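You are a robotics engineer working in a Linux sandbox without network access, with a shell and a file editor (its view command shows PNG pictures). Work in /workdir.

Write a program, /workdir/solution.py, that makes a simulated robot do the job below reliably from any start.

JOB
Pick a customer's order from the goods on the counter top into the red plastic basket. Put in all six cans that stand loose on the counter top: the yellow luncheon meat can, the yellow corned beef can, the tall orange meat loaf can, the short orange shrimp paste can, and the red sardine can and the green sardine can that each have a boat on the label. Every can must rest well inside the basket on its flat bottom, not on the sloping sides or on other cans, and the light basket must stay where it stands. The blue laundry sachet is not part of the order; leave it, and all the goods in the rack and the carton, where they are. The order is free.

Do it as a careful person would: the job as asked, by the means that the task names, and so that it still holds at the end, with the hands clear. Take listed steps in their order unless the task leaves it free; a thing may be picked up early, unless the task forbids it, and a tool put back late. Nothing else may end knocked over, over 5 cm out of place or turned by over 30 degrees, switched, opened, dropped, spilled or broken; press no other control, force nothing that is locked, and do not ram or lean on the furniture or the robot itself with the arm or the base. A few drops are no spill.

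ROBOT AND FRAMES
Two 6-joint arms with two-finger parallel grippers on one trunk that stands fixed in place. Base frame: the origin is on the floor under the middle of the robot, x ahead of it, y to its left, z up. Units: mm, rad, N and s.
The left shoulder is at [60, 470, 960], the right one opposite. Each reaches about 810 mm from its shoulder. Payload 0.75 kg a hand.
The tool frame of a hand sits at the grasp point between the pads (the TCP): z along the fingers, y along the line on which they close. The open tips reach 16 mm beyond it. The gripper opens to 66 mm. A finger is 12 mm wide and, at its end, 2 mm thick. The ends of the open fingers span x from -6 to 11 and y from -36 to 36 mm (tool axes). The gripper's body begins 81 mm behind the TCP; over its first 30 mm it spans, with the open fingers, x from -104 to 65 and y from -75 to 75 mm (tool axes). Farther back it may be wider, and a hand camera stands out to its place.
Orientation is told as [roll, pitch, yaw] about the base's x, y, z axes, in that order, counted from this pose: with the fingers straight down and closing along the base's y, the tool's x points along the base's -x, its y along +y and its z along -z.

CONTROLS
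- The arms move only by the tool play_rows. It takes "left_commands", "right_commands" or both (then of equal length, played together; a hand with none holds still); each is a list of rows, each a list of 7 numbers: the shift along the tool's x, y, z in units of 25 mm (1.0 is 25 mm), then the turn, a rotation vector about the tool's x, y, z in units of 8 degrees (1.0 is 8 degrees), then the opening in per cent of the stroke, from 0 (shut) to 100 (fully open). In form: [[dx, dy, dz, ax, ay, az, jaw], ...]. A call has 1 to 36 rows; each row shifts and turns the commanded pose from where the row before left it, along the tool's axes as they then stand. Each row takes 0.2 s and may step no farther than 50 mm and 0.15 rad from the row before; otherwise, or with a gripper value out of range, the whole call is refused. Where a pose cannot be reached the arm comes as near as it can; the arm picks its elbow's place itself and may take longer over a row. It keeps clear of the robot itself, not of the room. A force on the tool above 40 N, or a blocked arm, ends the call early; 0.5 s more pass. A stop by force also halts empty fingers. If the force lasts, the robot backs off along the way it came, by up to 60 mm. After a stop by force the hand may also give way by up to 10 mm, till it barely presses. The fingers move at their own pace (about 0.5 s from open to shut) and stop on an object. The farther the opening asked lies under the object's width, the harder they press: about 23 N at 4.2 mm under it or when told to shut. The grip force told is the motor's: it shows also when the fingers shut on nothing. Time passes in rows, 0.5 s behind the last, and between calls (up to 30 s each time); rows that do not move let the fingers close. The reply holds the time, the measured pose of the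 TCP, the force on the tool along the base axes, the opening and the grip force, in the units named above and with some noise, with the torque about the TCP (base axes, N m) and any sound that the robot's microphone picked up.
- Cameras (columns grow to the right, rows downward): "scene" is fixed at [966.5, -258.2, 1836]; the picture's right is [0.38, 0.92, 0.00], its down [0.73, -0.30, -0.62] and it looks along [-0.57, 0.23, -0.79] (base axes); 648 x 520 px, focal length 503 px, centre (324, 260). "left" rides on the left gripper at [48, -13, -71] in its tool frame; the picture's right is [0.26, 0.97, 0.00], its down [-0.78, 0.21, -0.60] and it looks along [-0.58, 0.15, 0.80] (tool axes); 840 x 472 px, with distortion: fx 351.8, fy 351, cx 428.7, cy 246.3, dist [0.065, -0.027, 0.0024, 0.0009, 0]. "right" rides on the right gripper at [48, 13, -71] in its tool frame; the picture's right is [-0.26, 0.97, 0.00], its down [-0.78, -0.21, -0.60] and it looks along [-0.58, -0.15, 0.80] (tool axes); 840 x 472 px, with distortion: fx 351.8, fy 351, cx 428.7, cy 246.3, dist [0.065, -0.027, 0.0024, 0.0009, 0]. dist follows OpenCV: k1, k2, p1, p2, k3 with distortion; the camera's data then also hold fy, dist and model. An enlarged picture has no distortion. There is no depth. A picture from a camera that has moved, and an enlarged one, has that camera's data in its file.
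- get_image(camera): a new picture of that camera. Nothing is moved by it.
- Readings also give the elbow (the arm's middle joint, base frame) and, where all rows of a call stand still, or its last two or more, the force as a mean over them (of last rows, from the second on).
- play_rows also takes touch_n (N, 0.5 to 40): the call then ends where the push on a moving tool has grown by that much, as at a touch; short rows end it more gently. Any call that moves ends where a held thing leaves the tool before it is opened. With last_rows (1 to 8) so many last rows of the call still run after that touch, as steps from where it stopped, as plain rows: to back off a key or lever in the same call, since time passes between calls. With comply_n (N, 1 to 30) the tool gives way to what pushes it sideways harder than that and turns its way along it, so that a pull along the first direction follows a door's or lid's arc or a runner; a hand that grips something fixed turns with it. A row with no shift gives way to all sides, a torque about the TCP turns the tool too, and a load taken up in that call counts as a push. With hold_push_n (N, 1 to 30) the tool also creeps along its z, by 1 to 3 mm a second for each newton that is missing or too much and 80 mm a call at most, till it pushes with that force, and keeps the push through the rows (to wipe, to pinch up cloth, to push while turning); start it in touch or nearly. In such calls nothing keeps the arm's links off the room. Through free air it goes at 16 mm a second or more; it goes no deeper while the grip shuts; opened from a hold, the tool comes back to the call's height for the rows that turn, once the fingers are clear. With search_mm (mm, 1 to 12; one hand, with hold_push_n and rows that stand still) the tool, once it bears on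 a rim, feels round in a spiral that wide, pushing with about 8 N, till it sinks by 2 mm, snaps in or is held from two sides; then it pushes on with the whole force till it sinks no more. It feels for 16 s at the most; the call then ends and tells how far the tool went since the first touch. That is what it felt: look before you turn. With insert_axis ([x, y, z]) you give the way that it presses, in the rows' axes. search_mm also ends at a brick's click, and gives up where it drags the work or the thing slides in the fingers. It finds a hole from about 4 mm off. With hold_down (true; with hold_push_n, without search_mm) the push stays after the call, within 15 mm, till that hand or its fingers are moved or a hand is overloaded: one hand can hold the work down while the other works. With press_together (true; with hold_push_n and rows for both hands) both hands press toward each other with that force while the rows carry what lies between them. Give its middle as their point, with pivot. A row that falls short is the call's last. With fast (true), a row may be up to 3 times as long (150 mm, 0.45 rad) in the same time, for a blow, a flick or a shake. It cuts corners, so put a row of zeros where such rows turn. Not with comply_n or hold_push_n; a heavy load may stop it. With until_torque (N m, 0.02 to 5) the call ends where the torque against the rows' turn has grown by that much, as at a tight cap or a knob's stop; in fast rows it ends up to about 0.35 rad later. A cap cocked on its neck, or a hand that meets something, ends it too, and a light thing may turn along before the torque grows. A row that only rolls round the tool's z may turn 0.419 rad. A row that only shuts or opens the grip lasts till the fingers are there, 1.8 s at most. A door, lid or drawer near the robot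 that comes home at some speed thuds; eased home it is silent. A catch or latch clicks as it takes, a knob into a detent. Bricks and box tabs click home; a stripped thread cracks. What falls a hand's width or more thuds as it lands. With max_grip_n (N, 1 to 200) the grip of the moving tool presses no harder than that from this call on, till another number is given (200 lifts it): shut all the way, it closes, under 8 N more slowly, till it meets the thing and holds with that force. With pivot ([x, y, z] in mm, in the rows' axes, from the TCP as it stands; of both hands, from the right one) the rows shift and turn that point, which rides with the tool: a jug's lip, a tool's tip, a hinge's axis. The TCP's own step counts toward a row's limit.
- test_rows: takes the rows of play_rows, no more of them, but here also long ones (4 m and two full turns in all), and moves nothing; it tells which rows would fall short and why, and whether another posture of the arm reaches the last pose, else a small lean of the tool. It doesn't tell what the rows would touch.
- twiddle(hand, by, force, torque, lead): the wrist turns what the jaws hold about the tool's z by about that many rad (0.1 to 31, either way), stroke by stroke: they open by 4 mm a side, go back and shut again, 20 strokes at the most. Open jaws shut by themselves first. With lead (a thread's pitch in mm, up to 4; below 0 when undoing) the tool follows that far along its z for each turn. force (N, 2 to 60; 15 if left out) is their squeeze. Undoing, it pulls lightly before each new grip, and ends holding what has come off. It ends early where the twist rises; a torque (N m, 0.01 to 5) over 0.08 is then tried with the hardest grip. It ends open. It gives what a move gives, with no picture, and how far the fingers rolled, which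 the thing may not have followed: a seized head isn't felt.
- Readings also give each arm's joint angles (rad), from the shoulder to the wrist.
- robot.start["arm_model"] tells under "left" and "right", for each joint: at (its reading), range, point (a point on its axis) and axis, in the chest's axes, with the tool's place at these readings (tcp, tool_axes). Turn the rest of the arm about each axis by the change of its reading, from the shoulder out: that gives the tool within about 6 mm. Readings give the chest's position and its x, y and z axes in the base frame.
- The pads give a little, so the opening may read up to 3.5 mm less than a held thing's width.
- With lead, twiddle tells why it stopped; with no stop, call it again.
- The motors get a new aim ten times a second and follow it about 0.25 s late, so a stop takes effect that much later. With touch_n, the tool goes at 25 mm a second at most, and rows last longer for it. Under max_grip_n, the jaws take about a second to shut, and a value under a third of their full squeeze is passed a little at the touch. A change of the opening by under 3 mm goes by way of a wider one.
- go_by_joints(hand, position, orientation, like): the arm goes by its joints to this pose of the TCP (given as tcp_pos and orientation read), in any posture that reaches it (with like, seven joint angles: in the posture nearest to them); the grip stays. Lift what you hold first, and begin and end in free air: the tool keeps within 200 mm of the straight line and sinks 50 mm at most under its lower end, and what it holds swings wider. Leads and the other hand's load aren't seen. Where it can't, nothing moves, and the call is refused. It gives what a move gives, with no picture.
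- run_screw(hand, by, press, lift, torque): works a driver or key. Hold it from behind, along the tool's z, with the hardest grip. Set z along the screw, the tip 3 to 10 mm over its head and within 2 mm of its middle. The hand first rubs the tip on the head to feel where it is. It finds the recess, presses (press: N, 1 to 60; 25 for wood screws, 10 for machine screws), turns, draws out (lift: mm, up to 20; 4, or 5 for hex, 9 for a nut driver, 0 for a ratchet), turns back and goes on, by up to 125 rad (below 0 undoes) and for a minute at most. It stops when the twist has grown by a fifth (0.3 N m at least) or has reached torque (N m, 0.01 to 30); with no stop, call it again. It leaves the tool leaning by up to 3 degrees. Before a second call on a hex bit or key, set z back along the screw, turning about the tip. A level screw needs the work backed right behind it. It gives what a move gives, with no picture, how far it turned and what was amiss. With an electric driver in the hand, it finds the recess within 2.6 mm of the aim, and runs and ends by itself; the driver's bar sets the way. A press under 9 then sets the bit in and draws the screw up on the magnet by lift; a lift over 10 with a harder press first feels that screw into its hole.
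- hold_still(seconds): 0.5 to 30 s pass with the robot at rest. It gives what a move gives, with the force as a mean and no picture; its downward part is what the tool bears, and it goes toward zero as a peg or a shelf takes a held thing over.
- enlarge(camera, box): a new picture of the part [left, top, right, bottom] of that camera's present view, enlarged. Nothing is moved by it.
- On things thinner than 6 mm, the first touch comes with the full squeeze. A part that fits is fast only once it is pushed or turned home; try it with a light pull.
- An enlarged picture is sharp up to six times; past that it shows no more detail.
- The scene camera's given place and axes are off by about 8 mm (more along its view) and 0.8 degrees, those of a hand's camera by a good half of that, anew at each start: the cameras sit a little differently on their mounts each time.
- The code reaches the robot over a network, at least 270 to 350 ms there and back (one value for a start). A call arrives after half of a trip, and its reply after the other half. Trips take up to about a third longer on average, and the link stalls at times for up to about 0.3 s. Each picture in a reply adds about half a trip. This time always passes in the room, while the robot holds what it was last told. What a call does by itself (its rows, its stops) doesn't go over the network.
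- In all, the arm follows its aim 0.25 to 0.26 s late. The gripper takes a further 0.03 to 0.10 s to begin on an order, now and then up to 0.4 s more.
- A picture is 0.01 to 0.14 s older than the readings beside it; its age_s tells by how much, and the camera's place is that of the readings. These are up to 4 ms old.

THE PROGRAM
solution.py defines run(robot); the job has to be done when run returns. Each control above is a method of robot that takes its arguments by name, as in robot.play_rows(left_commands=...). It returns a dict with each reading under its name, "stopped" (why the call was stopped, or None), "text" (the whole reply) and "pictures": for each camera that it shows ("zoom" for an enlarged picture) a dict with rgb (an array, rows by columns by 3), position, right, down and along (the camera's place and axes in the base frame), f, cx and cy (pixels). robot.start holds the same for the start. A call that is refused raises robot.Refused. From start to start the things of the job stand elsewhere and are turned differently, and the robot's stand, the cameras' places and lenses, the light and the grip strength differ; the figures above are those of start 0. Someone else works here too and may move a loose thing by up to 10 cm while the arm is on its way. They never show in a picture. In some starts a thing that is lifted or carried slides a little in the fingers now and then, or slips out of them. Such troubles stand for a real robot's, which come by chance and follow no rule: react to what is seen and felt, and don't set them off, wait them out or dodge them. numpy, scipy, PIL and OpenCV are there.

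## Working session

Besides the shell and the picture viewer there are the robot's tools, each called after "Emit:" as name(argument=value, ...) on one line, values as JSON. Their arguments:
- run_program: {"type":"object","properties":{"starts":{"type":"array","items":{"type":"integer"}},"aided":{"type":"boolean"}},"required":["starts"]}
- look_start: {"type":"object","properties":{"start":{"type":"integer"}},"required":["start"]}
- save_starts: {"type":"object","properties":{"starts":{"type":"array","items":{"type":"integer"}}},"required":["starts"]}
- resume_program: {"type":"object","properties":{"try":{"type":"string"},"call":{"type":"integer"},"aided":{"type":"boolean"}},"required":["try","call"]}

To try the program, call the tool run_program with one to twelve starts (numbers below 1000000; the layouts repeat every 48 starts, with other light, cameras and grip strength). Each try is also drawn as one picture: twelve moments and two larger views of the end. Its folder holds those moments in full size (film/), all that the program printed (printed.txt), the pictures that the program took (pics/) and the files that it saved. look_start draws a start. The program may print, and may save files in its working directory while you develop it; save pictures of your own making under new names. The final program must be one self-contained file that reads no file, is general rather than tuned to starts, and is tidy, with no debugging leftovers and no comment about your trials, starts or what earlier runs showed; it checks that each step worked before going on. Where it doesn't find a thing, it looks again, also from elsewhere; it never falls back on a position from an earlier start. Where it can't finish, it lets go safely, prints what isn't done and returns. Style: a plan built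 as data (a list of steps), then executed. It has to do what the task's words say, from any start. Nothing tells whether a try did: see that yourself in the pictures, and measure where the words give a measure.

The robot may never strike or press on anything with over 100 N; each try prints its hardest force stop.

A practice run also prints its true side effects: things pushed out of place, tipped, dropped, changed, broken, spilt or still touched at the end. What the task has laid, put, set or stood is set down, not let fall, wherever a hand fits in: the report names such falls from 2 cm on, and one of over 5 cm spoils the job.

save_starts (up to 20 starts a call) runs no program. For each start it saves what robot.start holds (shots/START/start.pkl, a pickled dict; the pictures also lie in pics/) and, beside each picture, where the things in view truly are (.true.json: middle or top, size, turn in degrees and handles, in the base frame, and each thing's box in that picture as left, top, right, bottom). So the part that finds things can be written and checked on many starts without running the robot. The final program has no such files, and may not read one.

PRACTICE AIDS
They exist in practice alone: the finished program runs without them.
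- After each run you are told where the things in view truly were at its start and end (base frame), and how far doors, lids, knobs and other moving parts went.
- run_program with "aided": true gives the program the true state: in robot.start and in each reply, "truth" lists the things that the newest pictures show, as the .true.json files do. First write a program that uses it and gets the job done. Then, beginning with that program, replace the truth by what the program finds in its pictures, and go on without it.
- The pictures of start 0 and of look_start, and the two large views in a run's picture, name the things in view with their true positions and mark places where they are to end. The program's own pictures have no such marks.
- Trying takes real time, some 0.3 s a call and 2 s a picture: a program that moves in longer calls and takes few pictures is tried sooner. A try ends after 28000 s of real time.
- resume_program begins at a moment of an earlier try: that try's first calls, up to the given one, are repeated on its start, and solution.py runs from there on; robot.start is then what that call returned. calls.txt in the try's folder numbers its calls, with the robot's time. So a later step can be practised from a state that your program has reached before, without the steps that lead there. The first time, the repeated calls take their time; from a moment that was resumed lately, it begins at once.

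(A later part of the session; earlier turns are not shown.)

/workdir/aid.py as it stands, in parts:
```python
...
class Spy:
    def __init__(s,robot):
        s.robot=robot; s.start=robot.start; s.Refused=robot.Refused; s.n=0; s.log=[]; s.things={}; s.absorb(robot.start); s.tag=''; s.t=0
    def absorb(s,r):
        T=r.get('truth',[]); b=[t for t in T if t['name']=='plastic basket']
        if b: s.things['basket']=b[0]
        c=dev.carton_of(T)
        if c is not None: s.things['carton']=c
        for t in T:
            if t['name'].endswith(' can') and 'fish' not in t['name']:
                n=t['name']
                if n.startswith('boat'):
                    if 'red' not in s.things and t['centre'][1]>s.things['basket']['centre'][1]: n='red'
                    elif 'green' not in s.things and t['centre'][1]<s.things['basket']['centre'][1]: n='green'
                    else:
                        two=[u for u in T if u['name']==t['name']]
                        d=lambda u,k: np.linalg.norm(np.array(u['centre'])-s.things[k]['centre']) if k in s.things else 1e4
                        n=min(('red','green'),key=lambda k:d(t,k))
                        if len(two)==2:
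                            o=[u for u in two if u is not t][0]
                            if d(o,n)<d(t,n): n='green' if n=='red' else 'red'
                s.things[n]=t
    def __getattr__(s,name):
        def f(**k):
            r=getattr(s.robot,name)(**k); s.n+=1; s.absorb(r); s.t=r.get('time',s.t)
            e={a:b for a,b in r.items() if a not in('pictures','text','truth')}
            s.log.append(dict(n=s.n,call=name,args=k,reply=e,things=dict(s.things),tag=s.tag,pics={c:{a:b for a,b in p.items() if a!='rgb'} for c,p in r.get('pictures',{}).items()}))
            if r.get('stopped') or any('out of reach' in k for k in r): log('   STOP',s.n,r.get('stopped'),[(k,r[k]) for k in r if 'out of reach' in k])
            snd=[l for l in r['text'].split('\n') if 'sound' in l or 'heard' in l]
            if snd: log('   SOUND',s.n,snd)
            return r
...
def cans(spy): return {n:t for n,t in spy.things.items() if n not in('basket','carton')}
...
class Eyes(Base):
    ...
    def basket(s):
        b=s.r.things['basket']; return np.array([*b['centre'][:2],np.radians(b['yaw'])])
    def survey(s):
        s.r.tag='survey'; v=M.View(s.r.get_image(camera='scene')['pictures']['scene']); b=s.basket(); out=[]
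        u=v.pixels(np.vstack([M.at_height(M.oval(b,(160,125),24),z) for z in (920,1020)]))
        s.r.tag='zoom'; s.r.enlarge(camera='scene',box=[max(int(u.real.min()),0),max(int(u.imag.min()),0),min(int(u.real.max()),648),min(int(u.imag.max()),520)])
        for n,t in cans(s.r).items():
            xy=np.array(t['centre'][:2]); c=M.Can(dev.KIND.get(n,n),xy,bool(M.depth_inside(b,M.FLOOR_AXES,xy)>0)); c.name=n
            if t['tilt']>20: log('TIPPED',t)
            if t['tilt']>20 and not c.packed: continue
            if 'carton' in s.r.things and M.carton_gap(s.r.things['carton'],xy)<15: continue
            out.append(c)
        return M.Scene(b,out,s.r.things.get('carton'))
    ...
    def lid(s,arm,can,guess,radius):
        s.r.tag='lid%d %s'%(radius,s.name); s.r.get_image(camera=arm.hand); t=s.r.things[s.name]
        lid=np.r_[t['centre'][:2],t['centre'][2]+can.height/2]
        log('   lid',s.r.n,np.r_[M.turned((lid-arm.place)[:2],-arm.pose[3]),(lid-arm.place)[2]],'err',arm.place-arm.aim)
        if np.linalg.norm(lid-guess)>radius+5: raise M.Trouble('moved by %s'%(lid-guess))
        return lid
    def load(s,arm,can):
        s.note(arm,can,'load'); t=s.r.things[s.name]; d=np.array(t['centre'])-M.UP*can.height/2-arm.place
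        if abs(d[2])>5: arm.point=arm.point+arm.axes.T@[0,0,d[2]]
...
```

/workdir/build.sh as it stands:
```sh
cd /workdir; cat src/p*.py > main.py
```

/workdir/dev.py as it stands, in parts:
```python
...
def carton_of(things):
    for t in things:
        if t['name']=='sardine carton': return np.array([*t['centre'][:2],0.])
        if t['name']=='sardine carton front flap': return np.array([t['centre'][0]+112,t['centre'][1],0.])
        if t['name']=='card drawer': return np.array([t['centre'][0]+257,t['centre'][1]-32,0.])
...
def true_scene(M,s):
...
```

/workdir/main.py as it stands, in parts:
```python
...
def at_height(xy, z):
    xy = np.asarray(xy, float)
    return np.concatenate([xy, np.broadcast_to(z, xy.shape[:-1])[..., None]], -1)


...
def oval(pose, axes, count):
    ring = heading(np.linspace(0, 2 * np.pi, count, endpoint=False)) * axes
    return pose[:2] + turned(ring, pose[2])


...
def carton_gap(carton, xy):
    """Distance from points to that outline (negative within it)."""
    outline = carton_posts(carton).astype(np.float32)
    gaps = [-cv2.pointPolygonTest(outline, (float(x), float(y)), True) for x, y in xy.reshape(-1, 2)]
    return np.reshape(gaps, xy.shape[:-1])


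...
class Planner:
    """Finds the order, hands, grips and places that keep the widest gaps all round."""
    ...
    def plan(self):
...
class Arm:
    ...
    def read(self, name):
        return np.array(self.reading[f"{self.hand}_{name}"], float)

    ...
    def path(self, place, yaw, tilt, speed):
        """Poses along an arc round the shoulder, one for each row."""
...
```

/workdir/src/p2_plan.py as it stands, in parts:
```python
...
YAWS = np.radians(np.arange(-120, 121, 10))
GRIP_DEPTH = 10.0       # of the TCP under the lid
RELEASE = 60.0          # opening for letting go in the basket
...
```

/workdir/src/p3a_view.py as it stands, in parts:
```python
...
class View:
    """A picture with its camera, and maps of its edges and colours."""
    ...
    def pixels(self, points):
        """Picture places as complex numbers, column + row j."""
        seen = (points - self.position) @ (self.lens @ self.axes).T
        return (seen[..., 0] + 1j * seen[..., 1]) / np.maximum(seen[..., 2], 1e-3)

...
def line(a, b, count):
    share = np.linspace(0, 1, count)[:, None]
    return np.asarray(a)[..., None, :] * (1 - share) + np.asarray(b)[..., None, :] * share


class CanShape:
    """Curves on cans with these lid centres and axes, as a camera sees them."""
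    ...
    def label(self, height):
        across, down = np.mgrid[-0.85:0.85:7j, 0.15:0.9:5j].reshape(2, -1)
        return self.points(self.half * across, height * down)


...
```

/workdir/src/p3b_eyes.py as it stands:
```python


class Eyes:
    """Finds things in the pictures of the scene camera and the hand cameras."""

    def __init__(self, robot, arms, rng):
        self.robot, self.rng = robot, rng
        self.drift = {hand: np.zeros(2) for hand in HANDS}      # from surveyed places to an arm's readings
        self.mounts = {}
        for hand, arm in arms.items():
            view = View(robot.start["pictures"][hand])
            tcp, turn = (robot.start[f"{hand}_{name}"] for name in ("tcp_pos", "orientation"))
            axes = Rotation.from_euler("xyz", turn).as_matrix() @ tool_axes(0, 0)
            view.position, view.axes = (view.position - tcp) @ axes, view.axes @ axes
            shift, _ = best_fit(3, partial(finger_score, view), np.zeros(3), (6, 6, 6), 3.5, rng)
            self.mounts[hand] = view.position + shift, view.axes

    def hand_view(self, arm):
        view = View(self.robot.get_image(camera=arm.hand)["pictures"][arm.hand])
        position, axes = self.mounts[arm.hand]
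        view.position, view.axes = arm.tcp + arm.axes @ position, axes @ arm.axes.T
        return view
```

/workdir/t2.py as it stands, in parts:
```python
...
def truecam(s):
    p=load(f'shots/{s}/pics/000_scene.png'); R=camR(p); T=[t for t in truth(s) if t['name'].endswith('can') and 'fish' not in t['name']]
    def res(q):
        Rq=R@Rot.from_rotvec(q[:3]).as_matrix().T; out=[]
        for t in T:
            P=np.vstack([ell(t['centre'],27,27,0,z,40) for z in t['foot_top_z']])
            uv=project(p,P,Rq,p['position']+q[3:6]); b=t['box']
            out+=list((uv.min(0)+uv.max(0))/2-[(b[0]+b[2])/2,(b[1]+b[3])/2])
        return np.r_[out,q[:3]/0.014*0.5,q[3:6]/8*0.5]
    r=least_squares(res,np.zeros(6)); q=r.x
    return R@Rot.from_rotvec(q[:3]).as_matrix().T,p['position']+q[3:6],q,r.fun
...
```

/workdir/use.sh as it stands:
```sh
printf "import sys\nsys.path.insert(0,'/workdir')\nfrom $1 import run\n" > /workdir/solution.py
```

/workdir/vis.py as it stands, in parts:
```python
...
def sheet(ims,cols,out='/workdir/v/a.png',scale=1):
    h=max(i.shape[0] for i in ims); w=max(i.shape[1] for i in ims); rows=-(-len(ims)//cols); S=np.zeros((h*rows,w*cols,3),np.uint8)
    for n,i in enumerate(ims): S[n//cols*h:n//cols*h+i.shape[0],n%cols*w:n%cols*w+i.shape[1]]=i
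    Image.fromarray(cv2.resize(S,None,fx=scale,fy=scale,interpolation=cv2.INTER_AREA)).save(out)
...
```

View /workdir/v/a.png

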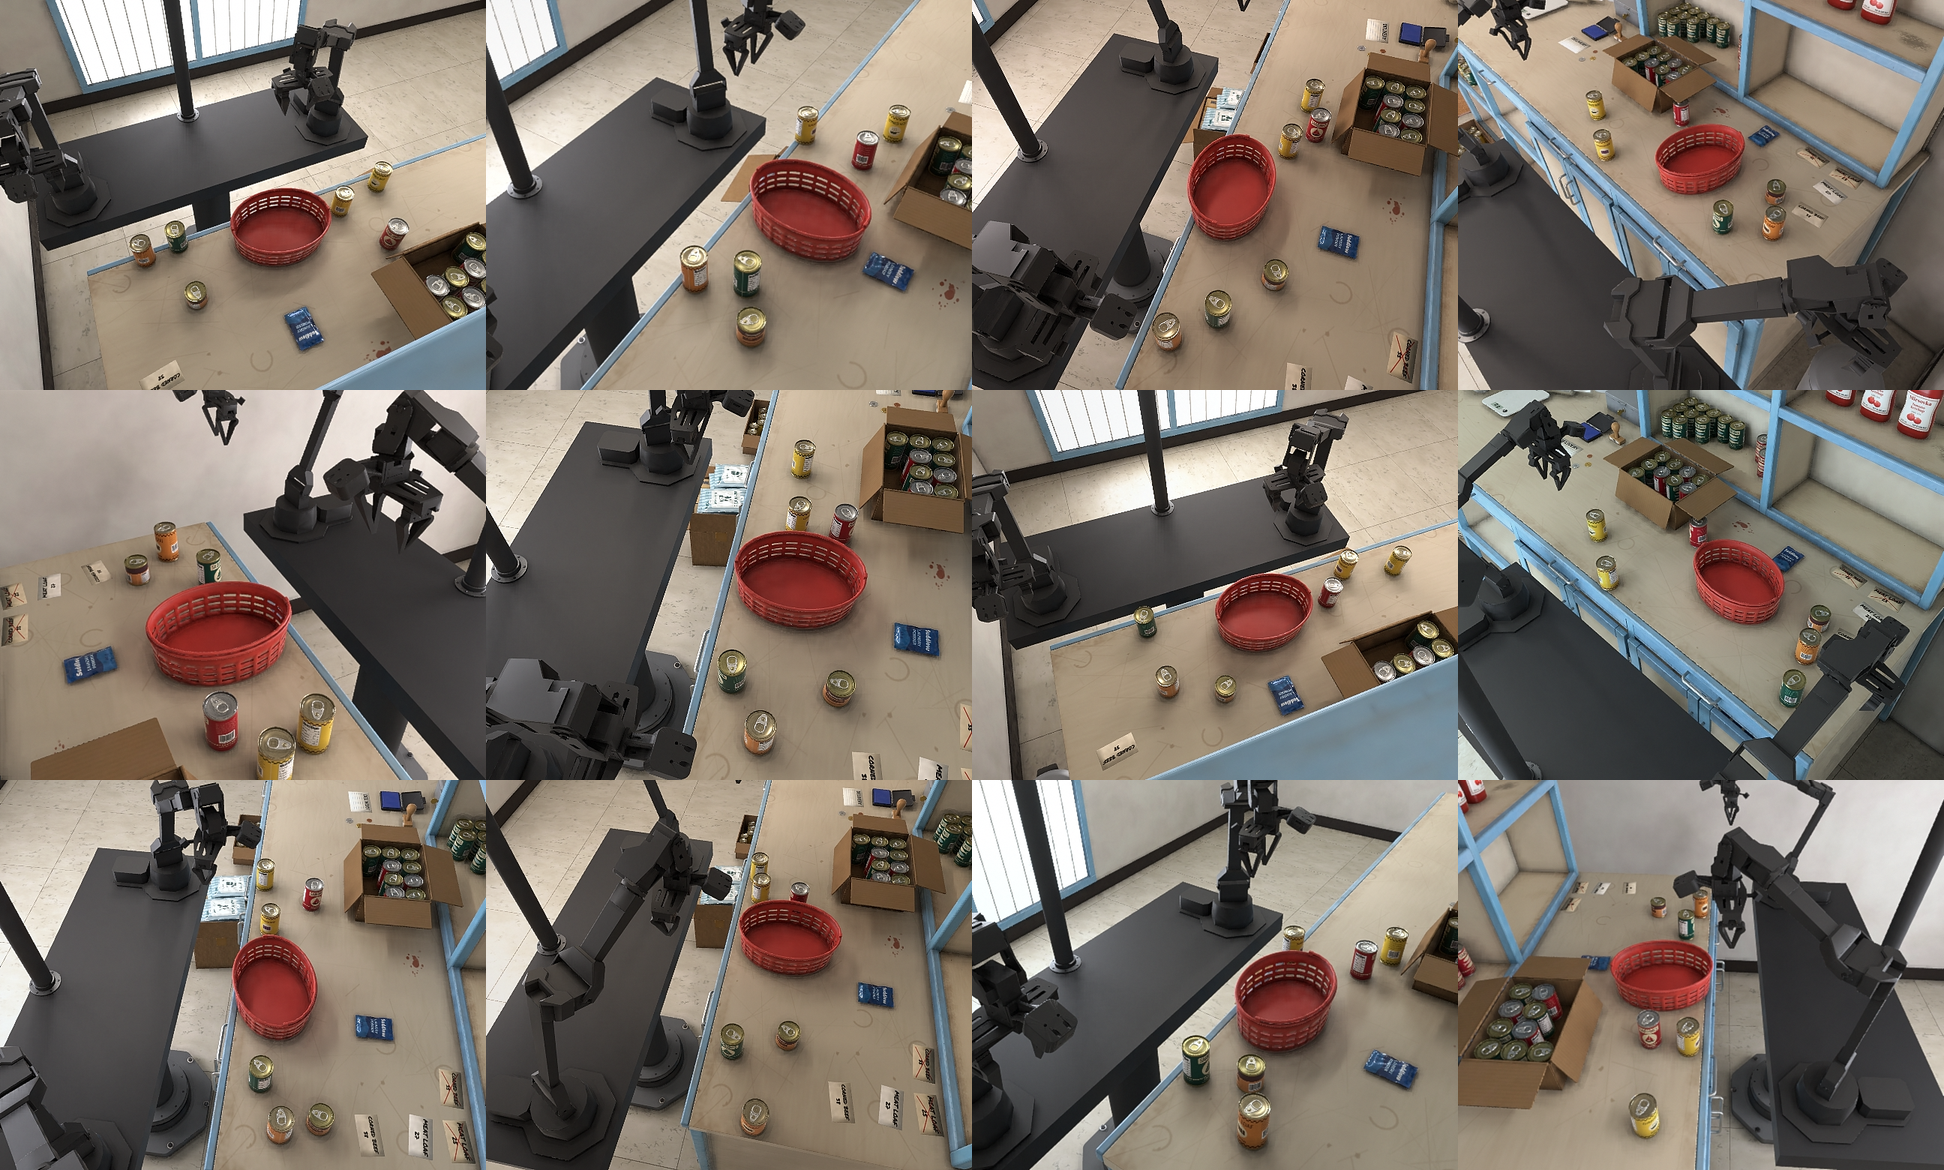

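```bash
cd /workdir && python3 - <<'E'
import re
s=open('src/p3a_view.py').read()
s=s.replace('''        seen = (points - self.position) @ (self.lens @ self.axes).T
''','''        seen = (points - self.position[..., None, :]) @ np.swapaxes(self.lens @ self.axes, -1, -2)
''')
open('src/p3a_view.py','w').write(s)
E
sh build.sh; cat > t/col.py <<'E'
import sys; sys.path.insert(0,'/workdir')
from vis import *
import t2
import matplotlib
E
cat > t/col.py <<'E'
import sys; sys.path.insert(0,'/workdir')
from vis import *
import t2
H={}; tiles=[]
for s in range(36):
    v=M.View(lib.load(f'shots/{s}/pics/000_scene.png')); R,t,_,_=t2.truecam(s); v.axes,v.position=R,t
    sc=dev.true_scene(M,s); hsv=cv2.cvtColor(v.rgb,cv2.COLOR_RGB2HSV); v.maps['hsv',1e-3]=hsv
    def get(k,p):
        u=v.pixels(p).ravel(); u=u[(u.real>0)&(u.real<646)&(u.imag>0)&(u.imag<518)]
        H.setdefault(k,[]).append(hsv[np.rint(u.imag).astype(int),np.rint(u.real).astype(int)])
    for c in sc.cans:
        sh=M.CanShape(v,np.r_[c.xy,c.top],M.UP); get(c.kind,sh.label(c.height))
    get('basket',M.at_height(M.oval(sc.basket,M.RIM_AXES,60),1004))
    get('floor',M.at_height(M.oval(sc.basket,(60,40),60),1004))
    get('counter',M.at_height(M.oval(sc.basket+[170,-130,0],(30,30),60),920))
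    if sc.carton is not None: get('card',M.at_height(sc.carton[:2]+np.mgrid[-80:80:8j,-205:-140:5j].reshape(2,-1).T,1015))
W=360;ims=[]
for k,L in H.items():
    a=np.vstack(L); h=(a[:,0]+60)%360-60
    print(k,'h',np.percentile(h,[5,25,50,75,95]),'s',np.percentile(a[:,1]*100,[5,25,50,75,95]),'v',np.percentile(a[:,2]*100,[5,25,50,75,95]))
    if k in('counter','card'):
        for j in range(3): print('   ',[int(np.median(x[:,j])*(100 if j else 1)) if len(x) else -1 for x in L])
    im=np.full((300,W*2,3),255,np.uint8)
    for (hh,ss,vv),x in zip(a,h):
        col=cv2.cvtColor(np.float32([[[hh,ss,vv]]]),cv2.COLOR_HSV2RGB)[0,0]*255
        cv2.circle(im,(int((x+60)*2.6),int(299-ss*299)),1,col.tolist(),-1)
    for x in range(-30,220,30): cv2.line(im,(int((x+60)*2.6),0),(int((x+60)*2.6),300),(200,200,200)); cv2.putText(im,str(x),(int((x+60)*2.6),12),0,.4,(0,0,0))
    cv2.putText(im,k,(500,40),0,1,(0,0,0)); cv2.rectangle(im,(0,0),(719,299),(0,0,0)); ims.append(im)
sheet(ims,3,scale=.8)
E
python3 t/col.py; python3 -c "
import json
from PIL import Image
print(Image.open('/workdir/runs/012_start10/pics/007_zoom.png').size, open('/workdir/runs/012_start10/pics/007_zoom.json').read())"
```

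```text
green h [ 22.6  37.6  61.7 126.3 166.3] s [ 8.  17.7 24.3 33.3 52.9] v [12.7 21.4 34.1 48.7 66. ]
red h [-2.4  2.7  8.7 19.5 29.2] s [14.9 34.3 49.7 67.4 80. ] v [23.8 35.2 45.9 58.  76.6]
yellow h [19.6 33.5 37.8 41.7 49.9] s [14.7 32.7 53.6 67.  76.9] v [28.2 44.1 55.3 71.2 89.9]
orange h [21.9 23.9 25.4 27.3 31.5] s [13.4 35.7 52.  64.2 72.6] v [25.  40.8 50.3 62.9 83.8]
short h [11.9 21.7 24.7 27.8 33.9] s [16.6 32.4 42.7 53.  63.8] v [21.  30.7 39.1 48.9 68.3]
basket h [1.8 3.1 3.8 4.6 7.4] s [49.9 60.3 65.5 69.7 77.1] v [31.6 46.5 56.8 67.  80.9]
floor h [ 2.   2.8  3.4  4.2 10.7] s [41.3 68.  72.7 76.7 84.5] v [22.7 33.9 45.5 54.3 65.4]
counter h [24.6 29.3 31.3 33.9 44.7] s [15.3 22.8 26.3 29.6 43. ] v [42.1 50.4 55.8 60.8 70.3]
    [33, 33, 30, 30, 29, 32, 32, 49, 32, 31, 37, 26, 33, 30, 44, 30, 30, 29, 33, 32, 32, 27, 30, 35, 31, 5, 27, 38, 31, 30, 31, 32, 30, 28, 30, 28]
    [24, 23, 31, 26, 27, 24, 28, 15, 22, 27, 18, 52, 23, 27, 14, 22, 27, 30, 21, 22, 29, 31, 27, 21, 24, 58, 30, 18, 28, 25, 30, 25, 30, 30, 23, 32]
    [59, 57, 55, 52, 55, 56, 53, 51, 59, 50, 56, 56, 58, 69, 48, 61, 60, 71, 67, 51, 60, 57, 48, 54, 51, 66, 52, 50, 50, 46, 55, 54, 63, 59, 68, 49]
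card h [27.  28.5 29.4 30.5 34.8] s [40.7 46.7 48.7 51.1 53.9] v [38.7 41.  43.3 45.8 50.7]
    [30, 30, 28, 28, 29, 30, 29, 34, 29, 29, 30, 29, 29, 33, 28, 28, 27, 30, 29, 26, 30, 29, 32, 29, 28, 28, 27]
    [48, 48, 52, 49, 50, 48, 49, 42, 46, 51, 46, 49, 49, 42, 46, 51, 52, 47, 51, 54, 47, 46, 42, 51, 52, 48, 54]
    [44, 44, 41, 43, 43, 42, 46, 39, 44, 40, 40, 42, 48, 35, 46, 42, 54, 48, 45, 43, 40, 40, 40, 30, 45, 47, 43]
(648, 520) {"position": [783.8, -692.3, 1660.0], "right": [0.821, 0.5709, 0.0], "down": [0.354, -0.5091, -0.7845], "along": [-0.4479, 0.6441, -0.6201], "f": 2054.8, "cx": 15.2, "cy": 179.6, "age_s": 0.034}
```

View /workdir/v/a.png

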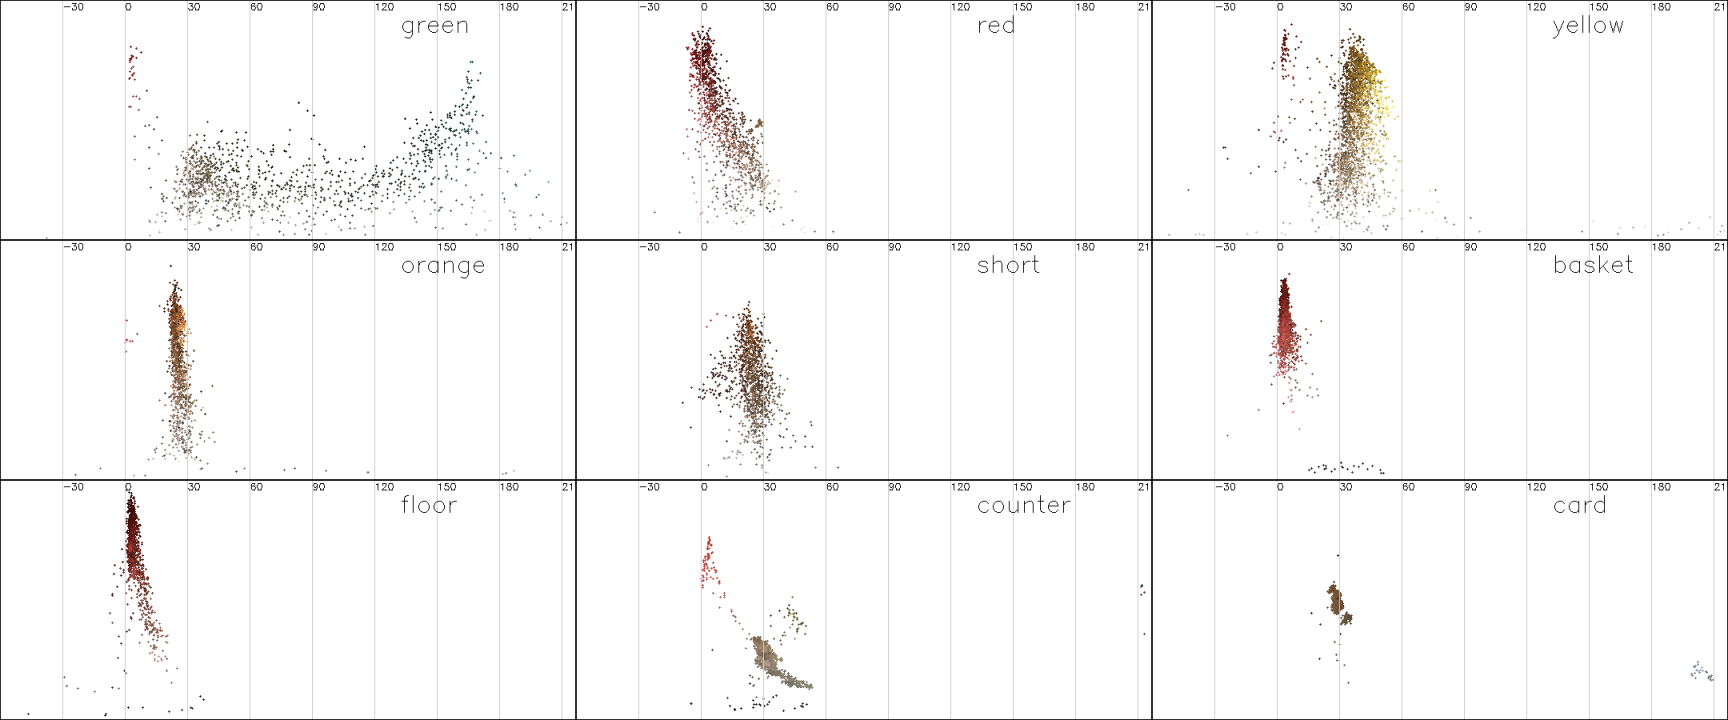

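```bash
cd /workdir && cat tplan.py; cat > t/depth.py <<'E'
import sys,time; sys.path.insert(0,'/workdir')
from vis import *
M.GRIP_DEPTH=float(sys.argv[1]); out=[]; t=time.time()
for s in range(0,36,2):
    sc=dev.true_scene(M,s)
    if sc.carton is not None: sc.cans=[c for c in sc.cans if M.carton_gap(sc.carton,c.xy)>15]
    P=M.Planner(sc,rng); p=P.plan(); out.append('%d:%.2f/%d'%(s,P.best_cost,len(p)))
print(sys.argv[1],' '.join(out),time.time()-t)
E
(python3 t/depth.py 10 & python3 t/depth.py 18; wait); python3 t/depth.py 14
```

```text
import sys,time,numpy as np, main as M, dev
np.set_printoptions(suppress=True,precision=2)
for s in map(int,sys.argv[1:]):
    sc=dev.true_scene(M,s); t=time.time(); P=M.Planner(sc,np.random.default_rng(0)); t1=time.time(); mv=P.plan()
    print(s,'basket',sc.basket,'cost %.2f'%P.best_cost,'t %.1f %.1f'%(t1-t,time.time()-t1))
    for m in mv:
        print('   %-6s %-5s'%(m.can.kind,m.hand),m.can.xy,'tilt %.0f pick %.0f'%(np.degrees(m.tilt),np.degrees(m.pick_yaw-M.bearing(m.hand,m.can.xy))),'->',M.turned(m.goal-sc.basket[:2],-sc.basket[2]).round() if m.into_basket else m.goal,'yaw %.0f'%np.degrees(m.goal_yaw-M.bearing(m.hand,m.goal)),np.array(getattr(m,'costs',[])))
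18 0:1.75/7 2:1.04/6 4:1.79/6 6:1.49/8 8:1.20/6 10:1.54/7 12:1.20/6 14:1.35/8 16:1.57/8 18:1.19/6 20:2.18/6 22:1.40/8 24:1.09/6 26:1.72/9 28:1.47/7 30:1.38/8 32:1.08/6 34:0.34/5 146.91576409339905
10 0:1.40/7 2:0.83/6 4:1.26/6 6:1.38/7 8:0.94/6 10:1.24/7 12:0.93/6 14:1.21/7 16:1.11/6 18:0.97/6 20:1.70/6 22:1.23/8 24:0.83/6 26:1.51/8 28:1.20/7 30:1.27/8 32:0.87/6 34:0.26/5 164.0569405555725
14 0:1.51/7 2:0.93/6 4:1.50/6 6:1.44/8 8:1.02/6 10:1.41/7 12:1.02/6 14:1.25/8 16:1.32/6 18:1.08/6 20:1.88/6 22:1.32/8 24:0.92/6 26:1.58/9 28:1.32/7 30:1.33/8 32:0.95/6 34:0.29/5 161.1050250530243
```

```bash
cd /workdir && python3 - <<'E'
s=open('src/p2_plan.py').read()
s=s.replace('GRIP_DEPTH = 10.0 ','GRIP_DEPTH = 14.0 ')
open('src/p2_plan.py','w').write(s)
s=open('src/p3b_eyes.py').read()
s+='''
    def scene_view(self):
        """The scene camera's picture at twice the size, put together from its enlarged quarters."""
        high, wide = np.array(self.robot.start["pictures"]["scene"]["rgb"].shape[:2]) // 2
        boxes = [np.array([left, top, left + wide, top + high]) for top in (0, high) for left in (0, wide)]
        parts = [self.robot.enlarge(camera="scene", box=box.tolist())["pictures"]["zoom"] for box in boxes]
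        rows = [np.hstack([part["rgb"] for part in pair]) for pair in (parts[:2], parts[2:])]
        return View({**parts[0], "rgb": np.vstack(rows)})
'''
open('src/p3b_eyes.py','w').write(s)
s=open('aid.py').read()
a=s.index("        s.r.tag='survey'"); b=s.index("        for n,t in cans(s.r).items():\n            xy")
s=s[:a]+"        s.r.tag='survey'; s.scene_view(); b=s.basket(); out=[]\n"+s[b:]
s=s.replace("s.r.tag='lid%d %s'%(radius,s.name); s.r.get_image(camera=arm.hand)","s.r.tag='lid%d %s'%(radius,s.name); s.r.get_image(camera=arm.hand)")
s=s.replace("""        c=dev.carton_of(T)
""","""        c=dev.carton_of(T)
        for t in T:
            if 'sachet' in t['name'] and abs(t['centre'][2]-925)<8 and t['centre'][1]<250: s.sachet=t
""")
s=s.replace("s.things={}; s.absorb","s.things={}; s.sachet=None; s.absorb").replace("tag=s.tag,","tag=s.tag,sachet=s.sachet,truth=r.get('truth') if r.get('pictures') else None,")
open('aid.py','w').write(s)
E
sh build.sh; sh use.sh aid; python3 -c "
import json
for t in json.load(open('shots/3/pics/000_scene.true.json'))['things']: print(t['name'],t['centre'],t['size'],t['yaw'],t['tilt'])
" | awk '{k=$1" "$2" "$3; if(c[k]++<2) print}' | cut -c1-150
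```

```text
shrimp paste can [603.0, -293.0, 947.0] [54.0, 54.0, 54.0] -141.0 0
plastic basket [529.0, -63.0, 963.0] [274.0, 204.0, 86.0] -15.0 0
luncheon meat can [355.0, 187.0, 964.0] [54.0, 54.0, 88.0] -34.0 0
boat-label sardine can [422.0, -262.0, 964.0] [54.0, 54.0, 88.0] -103.0 0
boat-label sardine can [635.0, 143.0, 964.0] [54.0, 54.0, 88.0] 110.0 0
corned beef can [448.0, 369.0, 964.0] [54.0, 54.0, 88.0] -52.0 0
meat loaf can [505.0, -368.0, 964.0] [54.0, 54.0, 88.0] -103.0 0
Traceback (most recent call last):
  File "<string>", line 3, in <module>
    for t in json.load(open('shots/3/pics/000_scene.true.json'))['things']: print(t['name'],t['centre'],t['size'],t['yaw'],t['tilt'])
                                                                                                        ~^^^^^^^^
KeyError: 'size'
```

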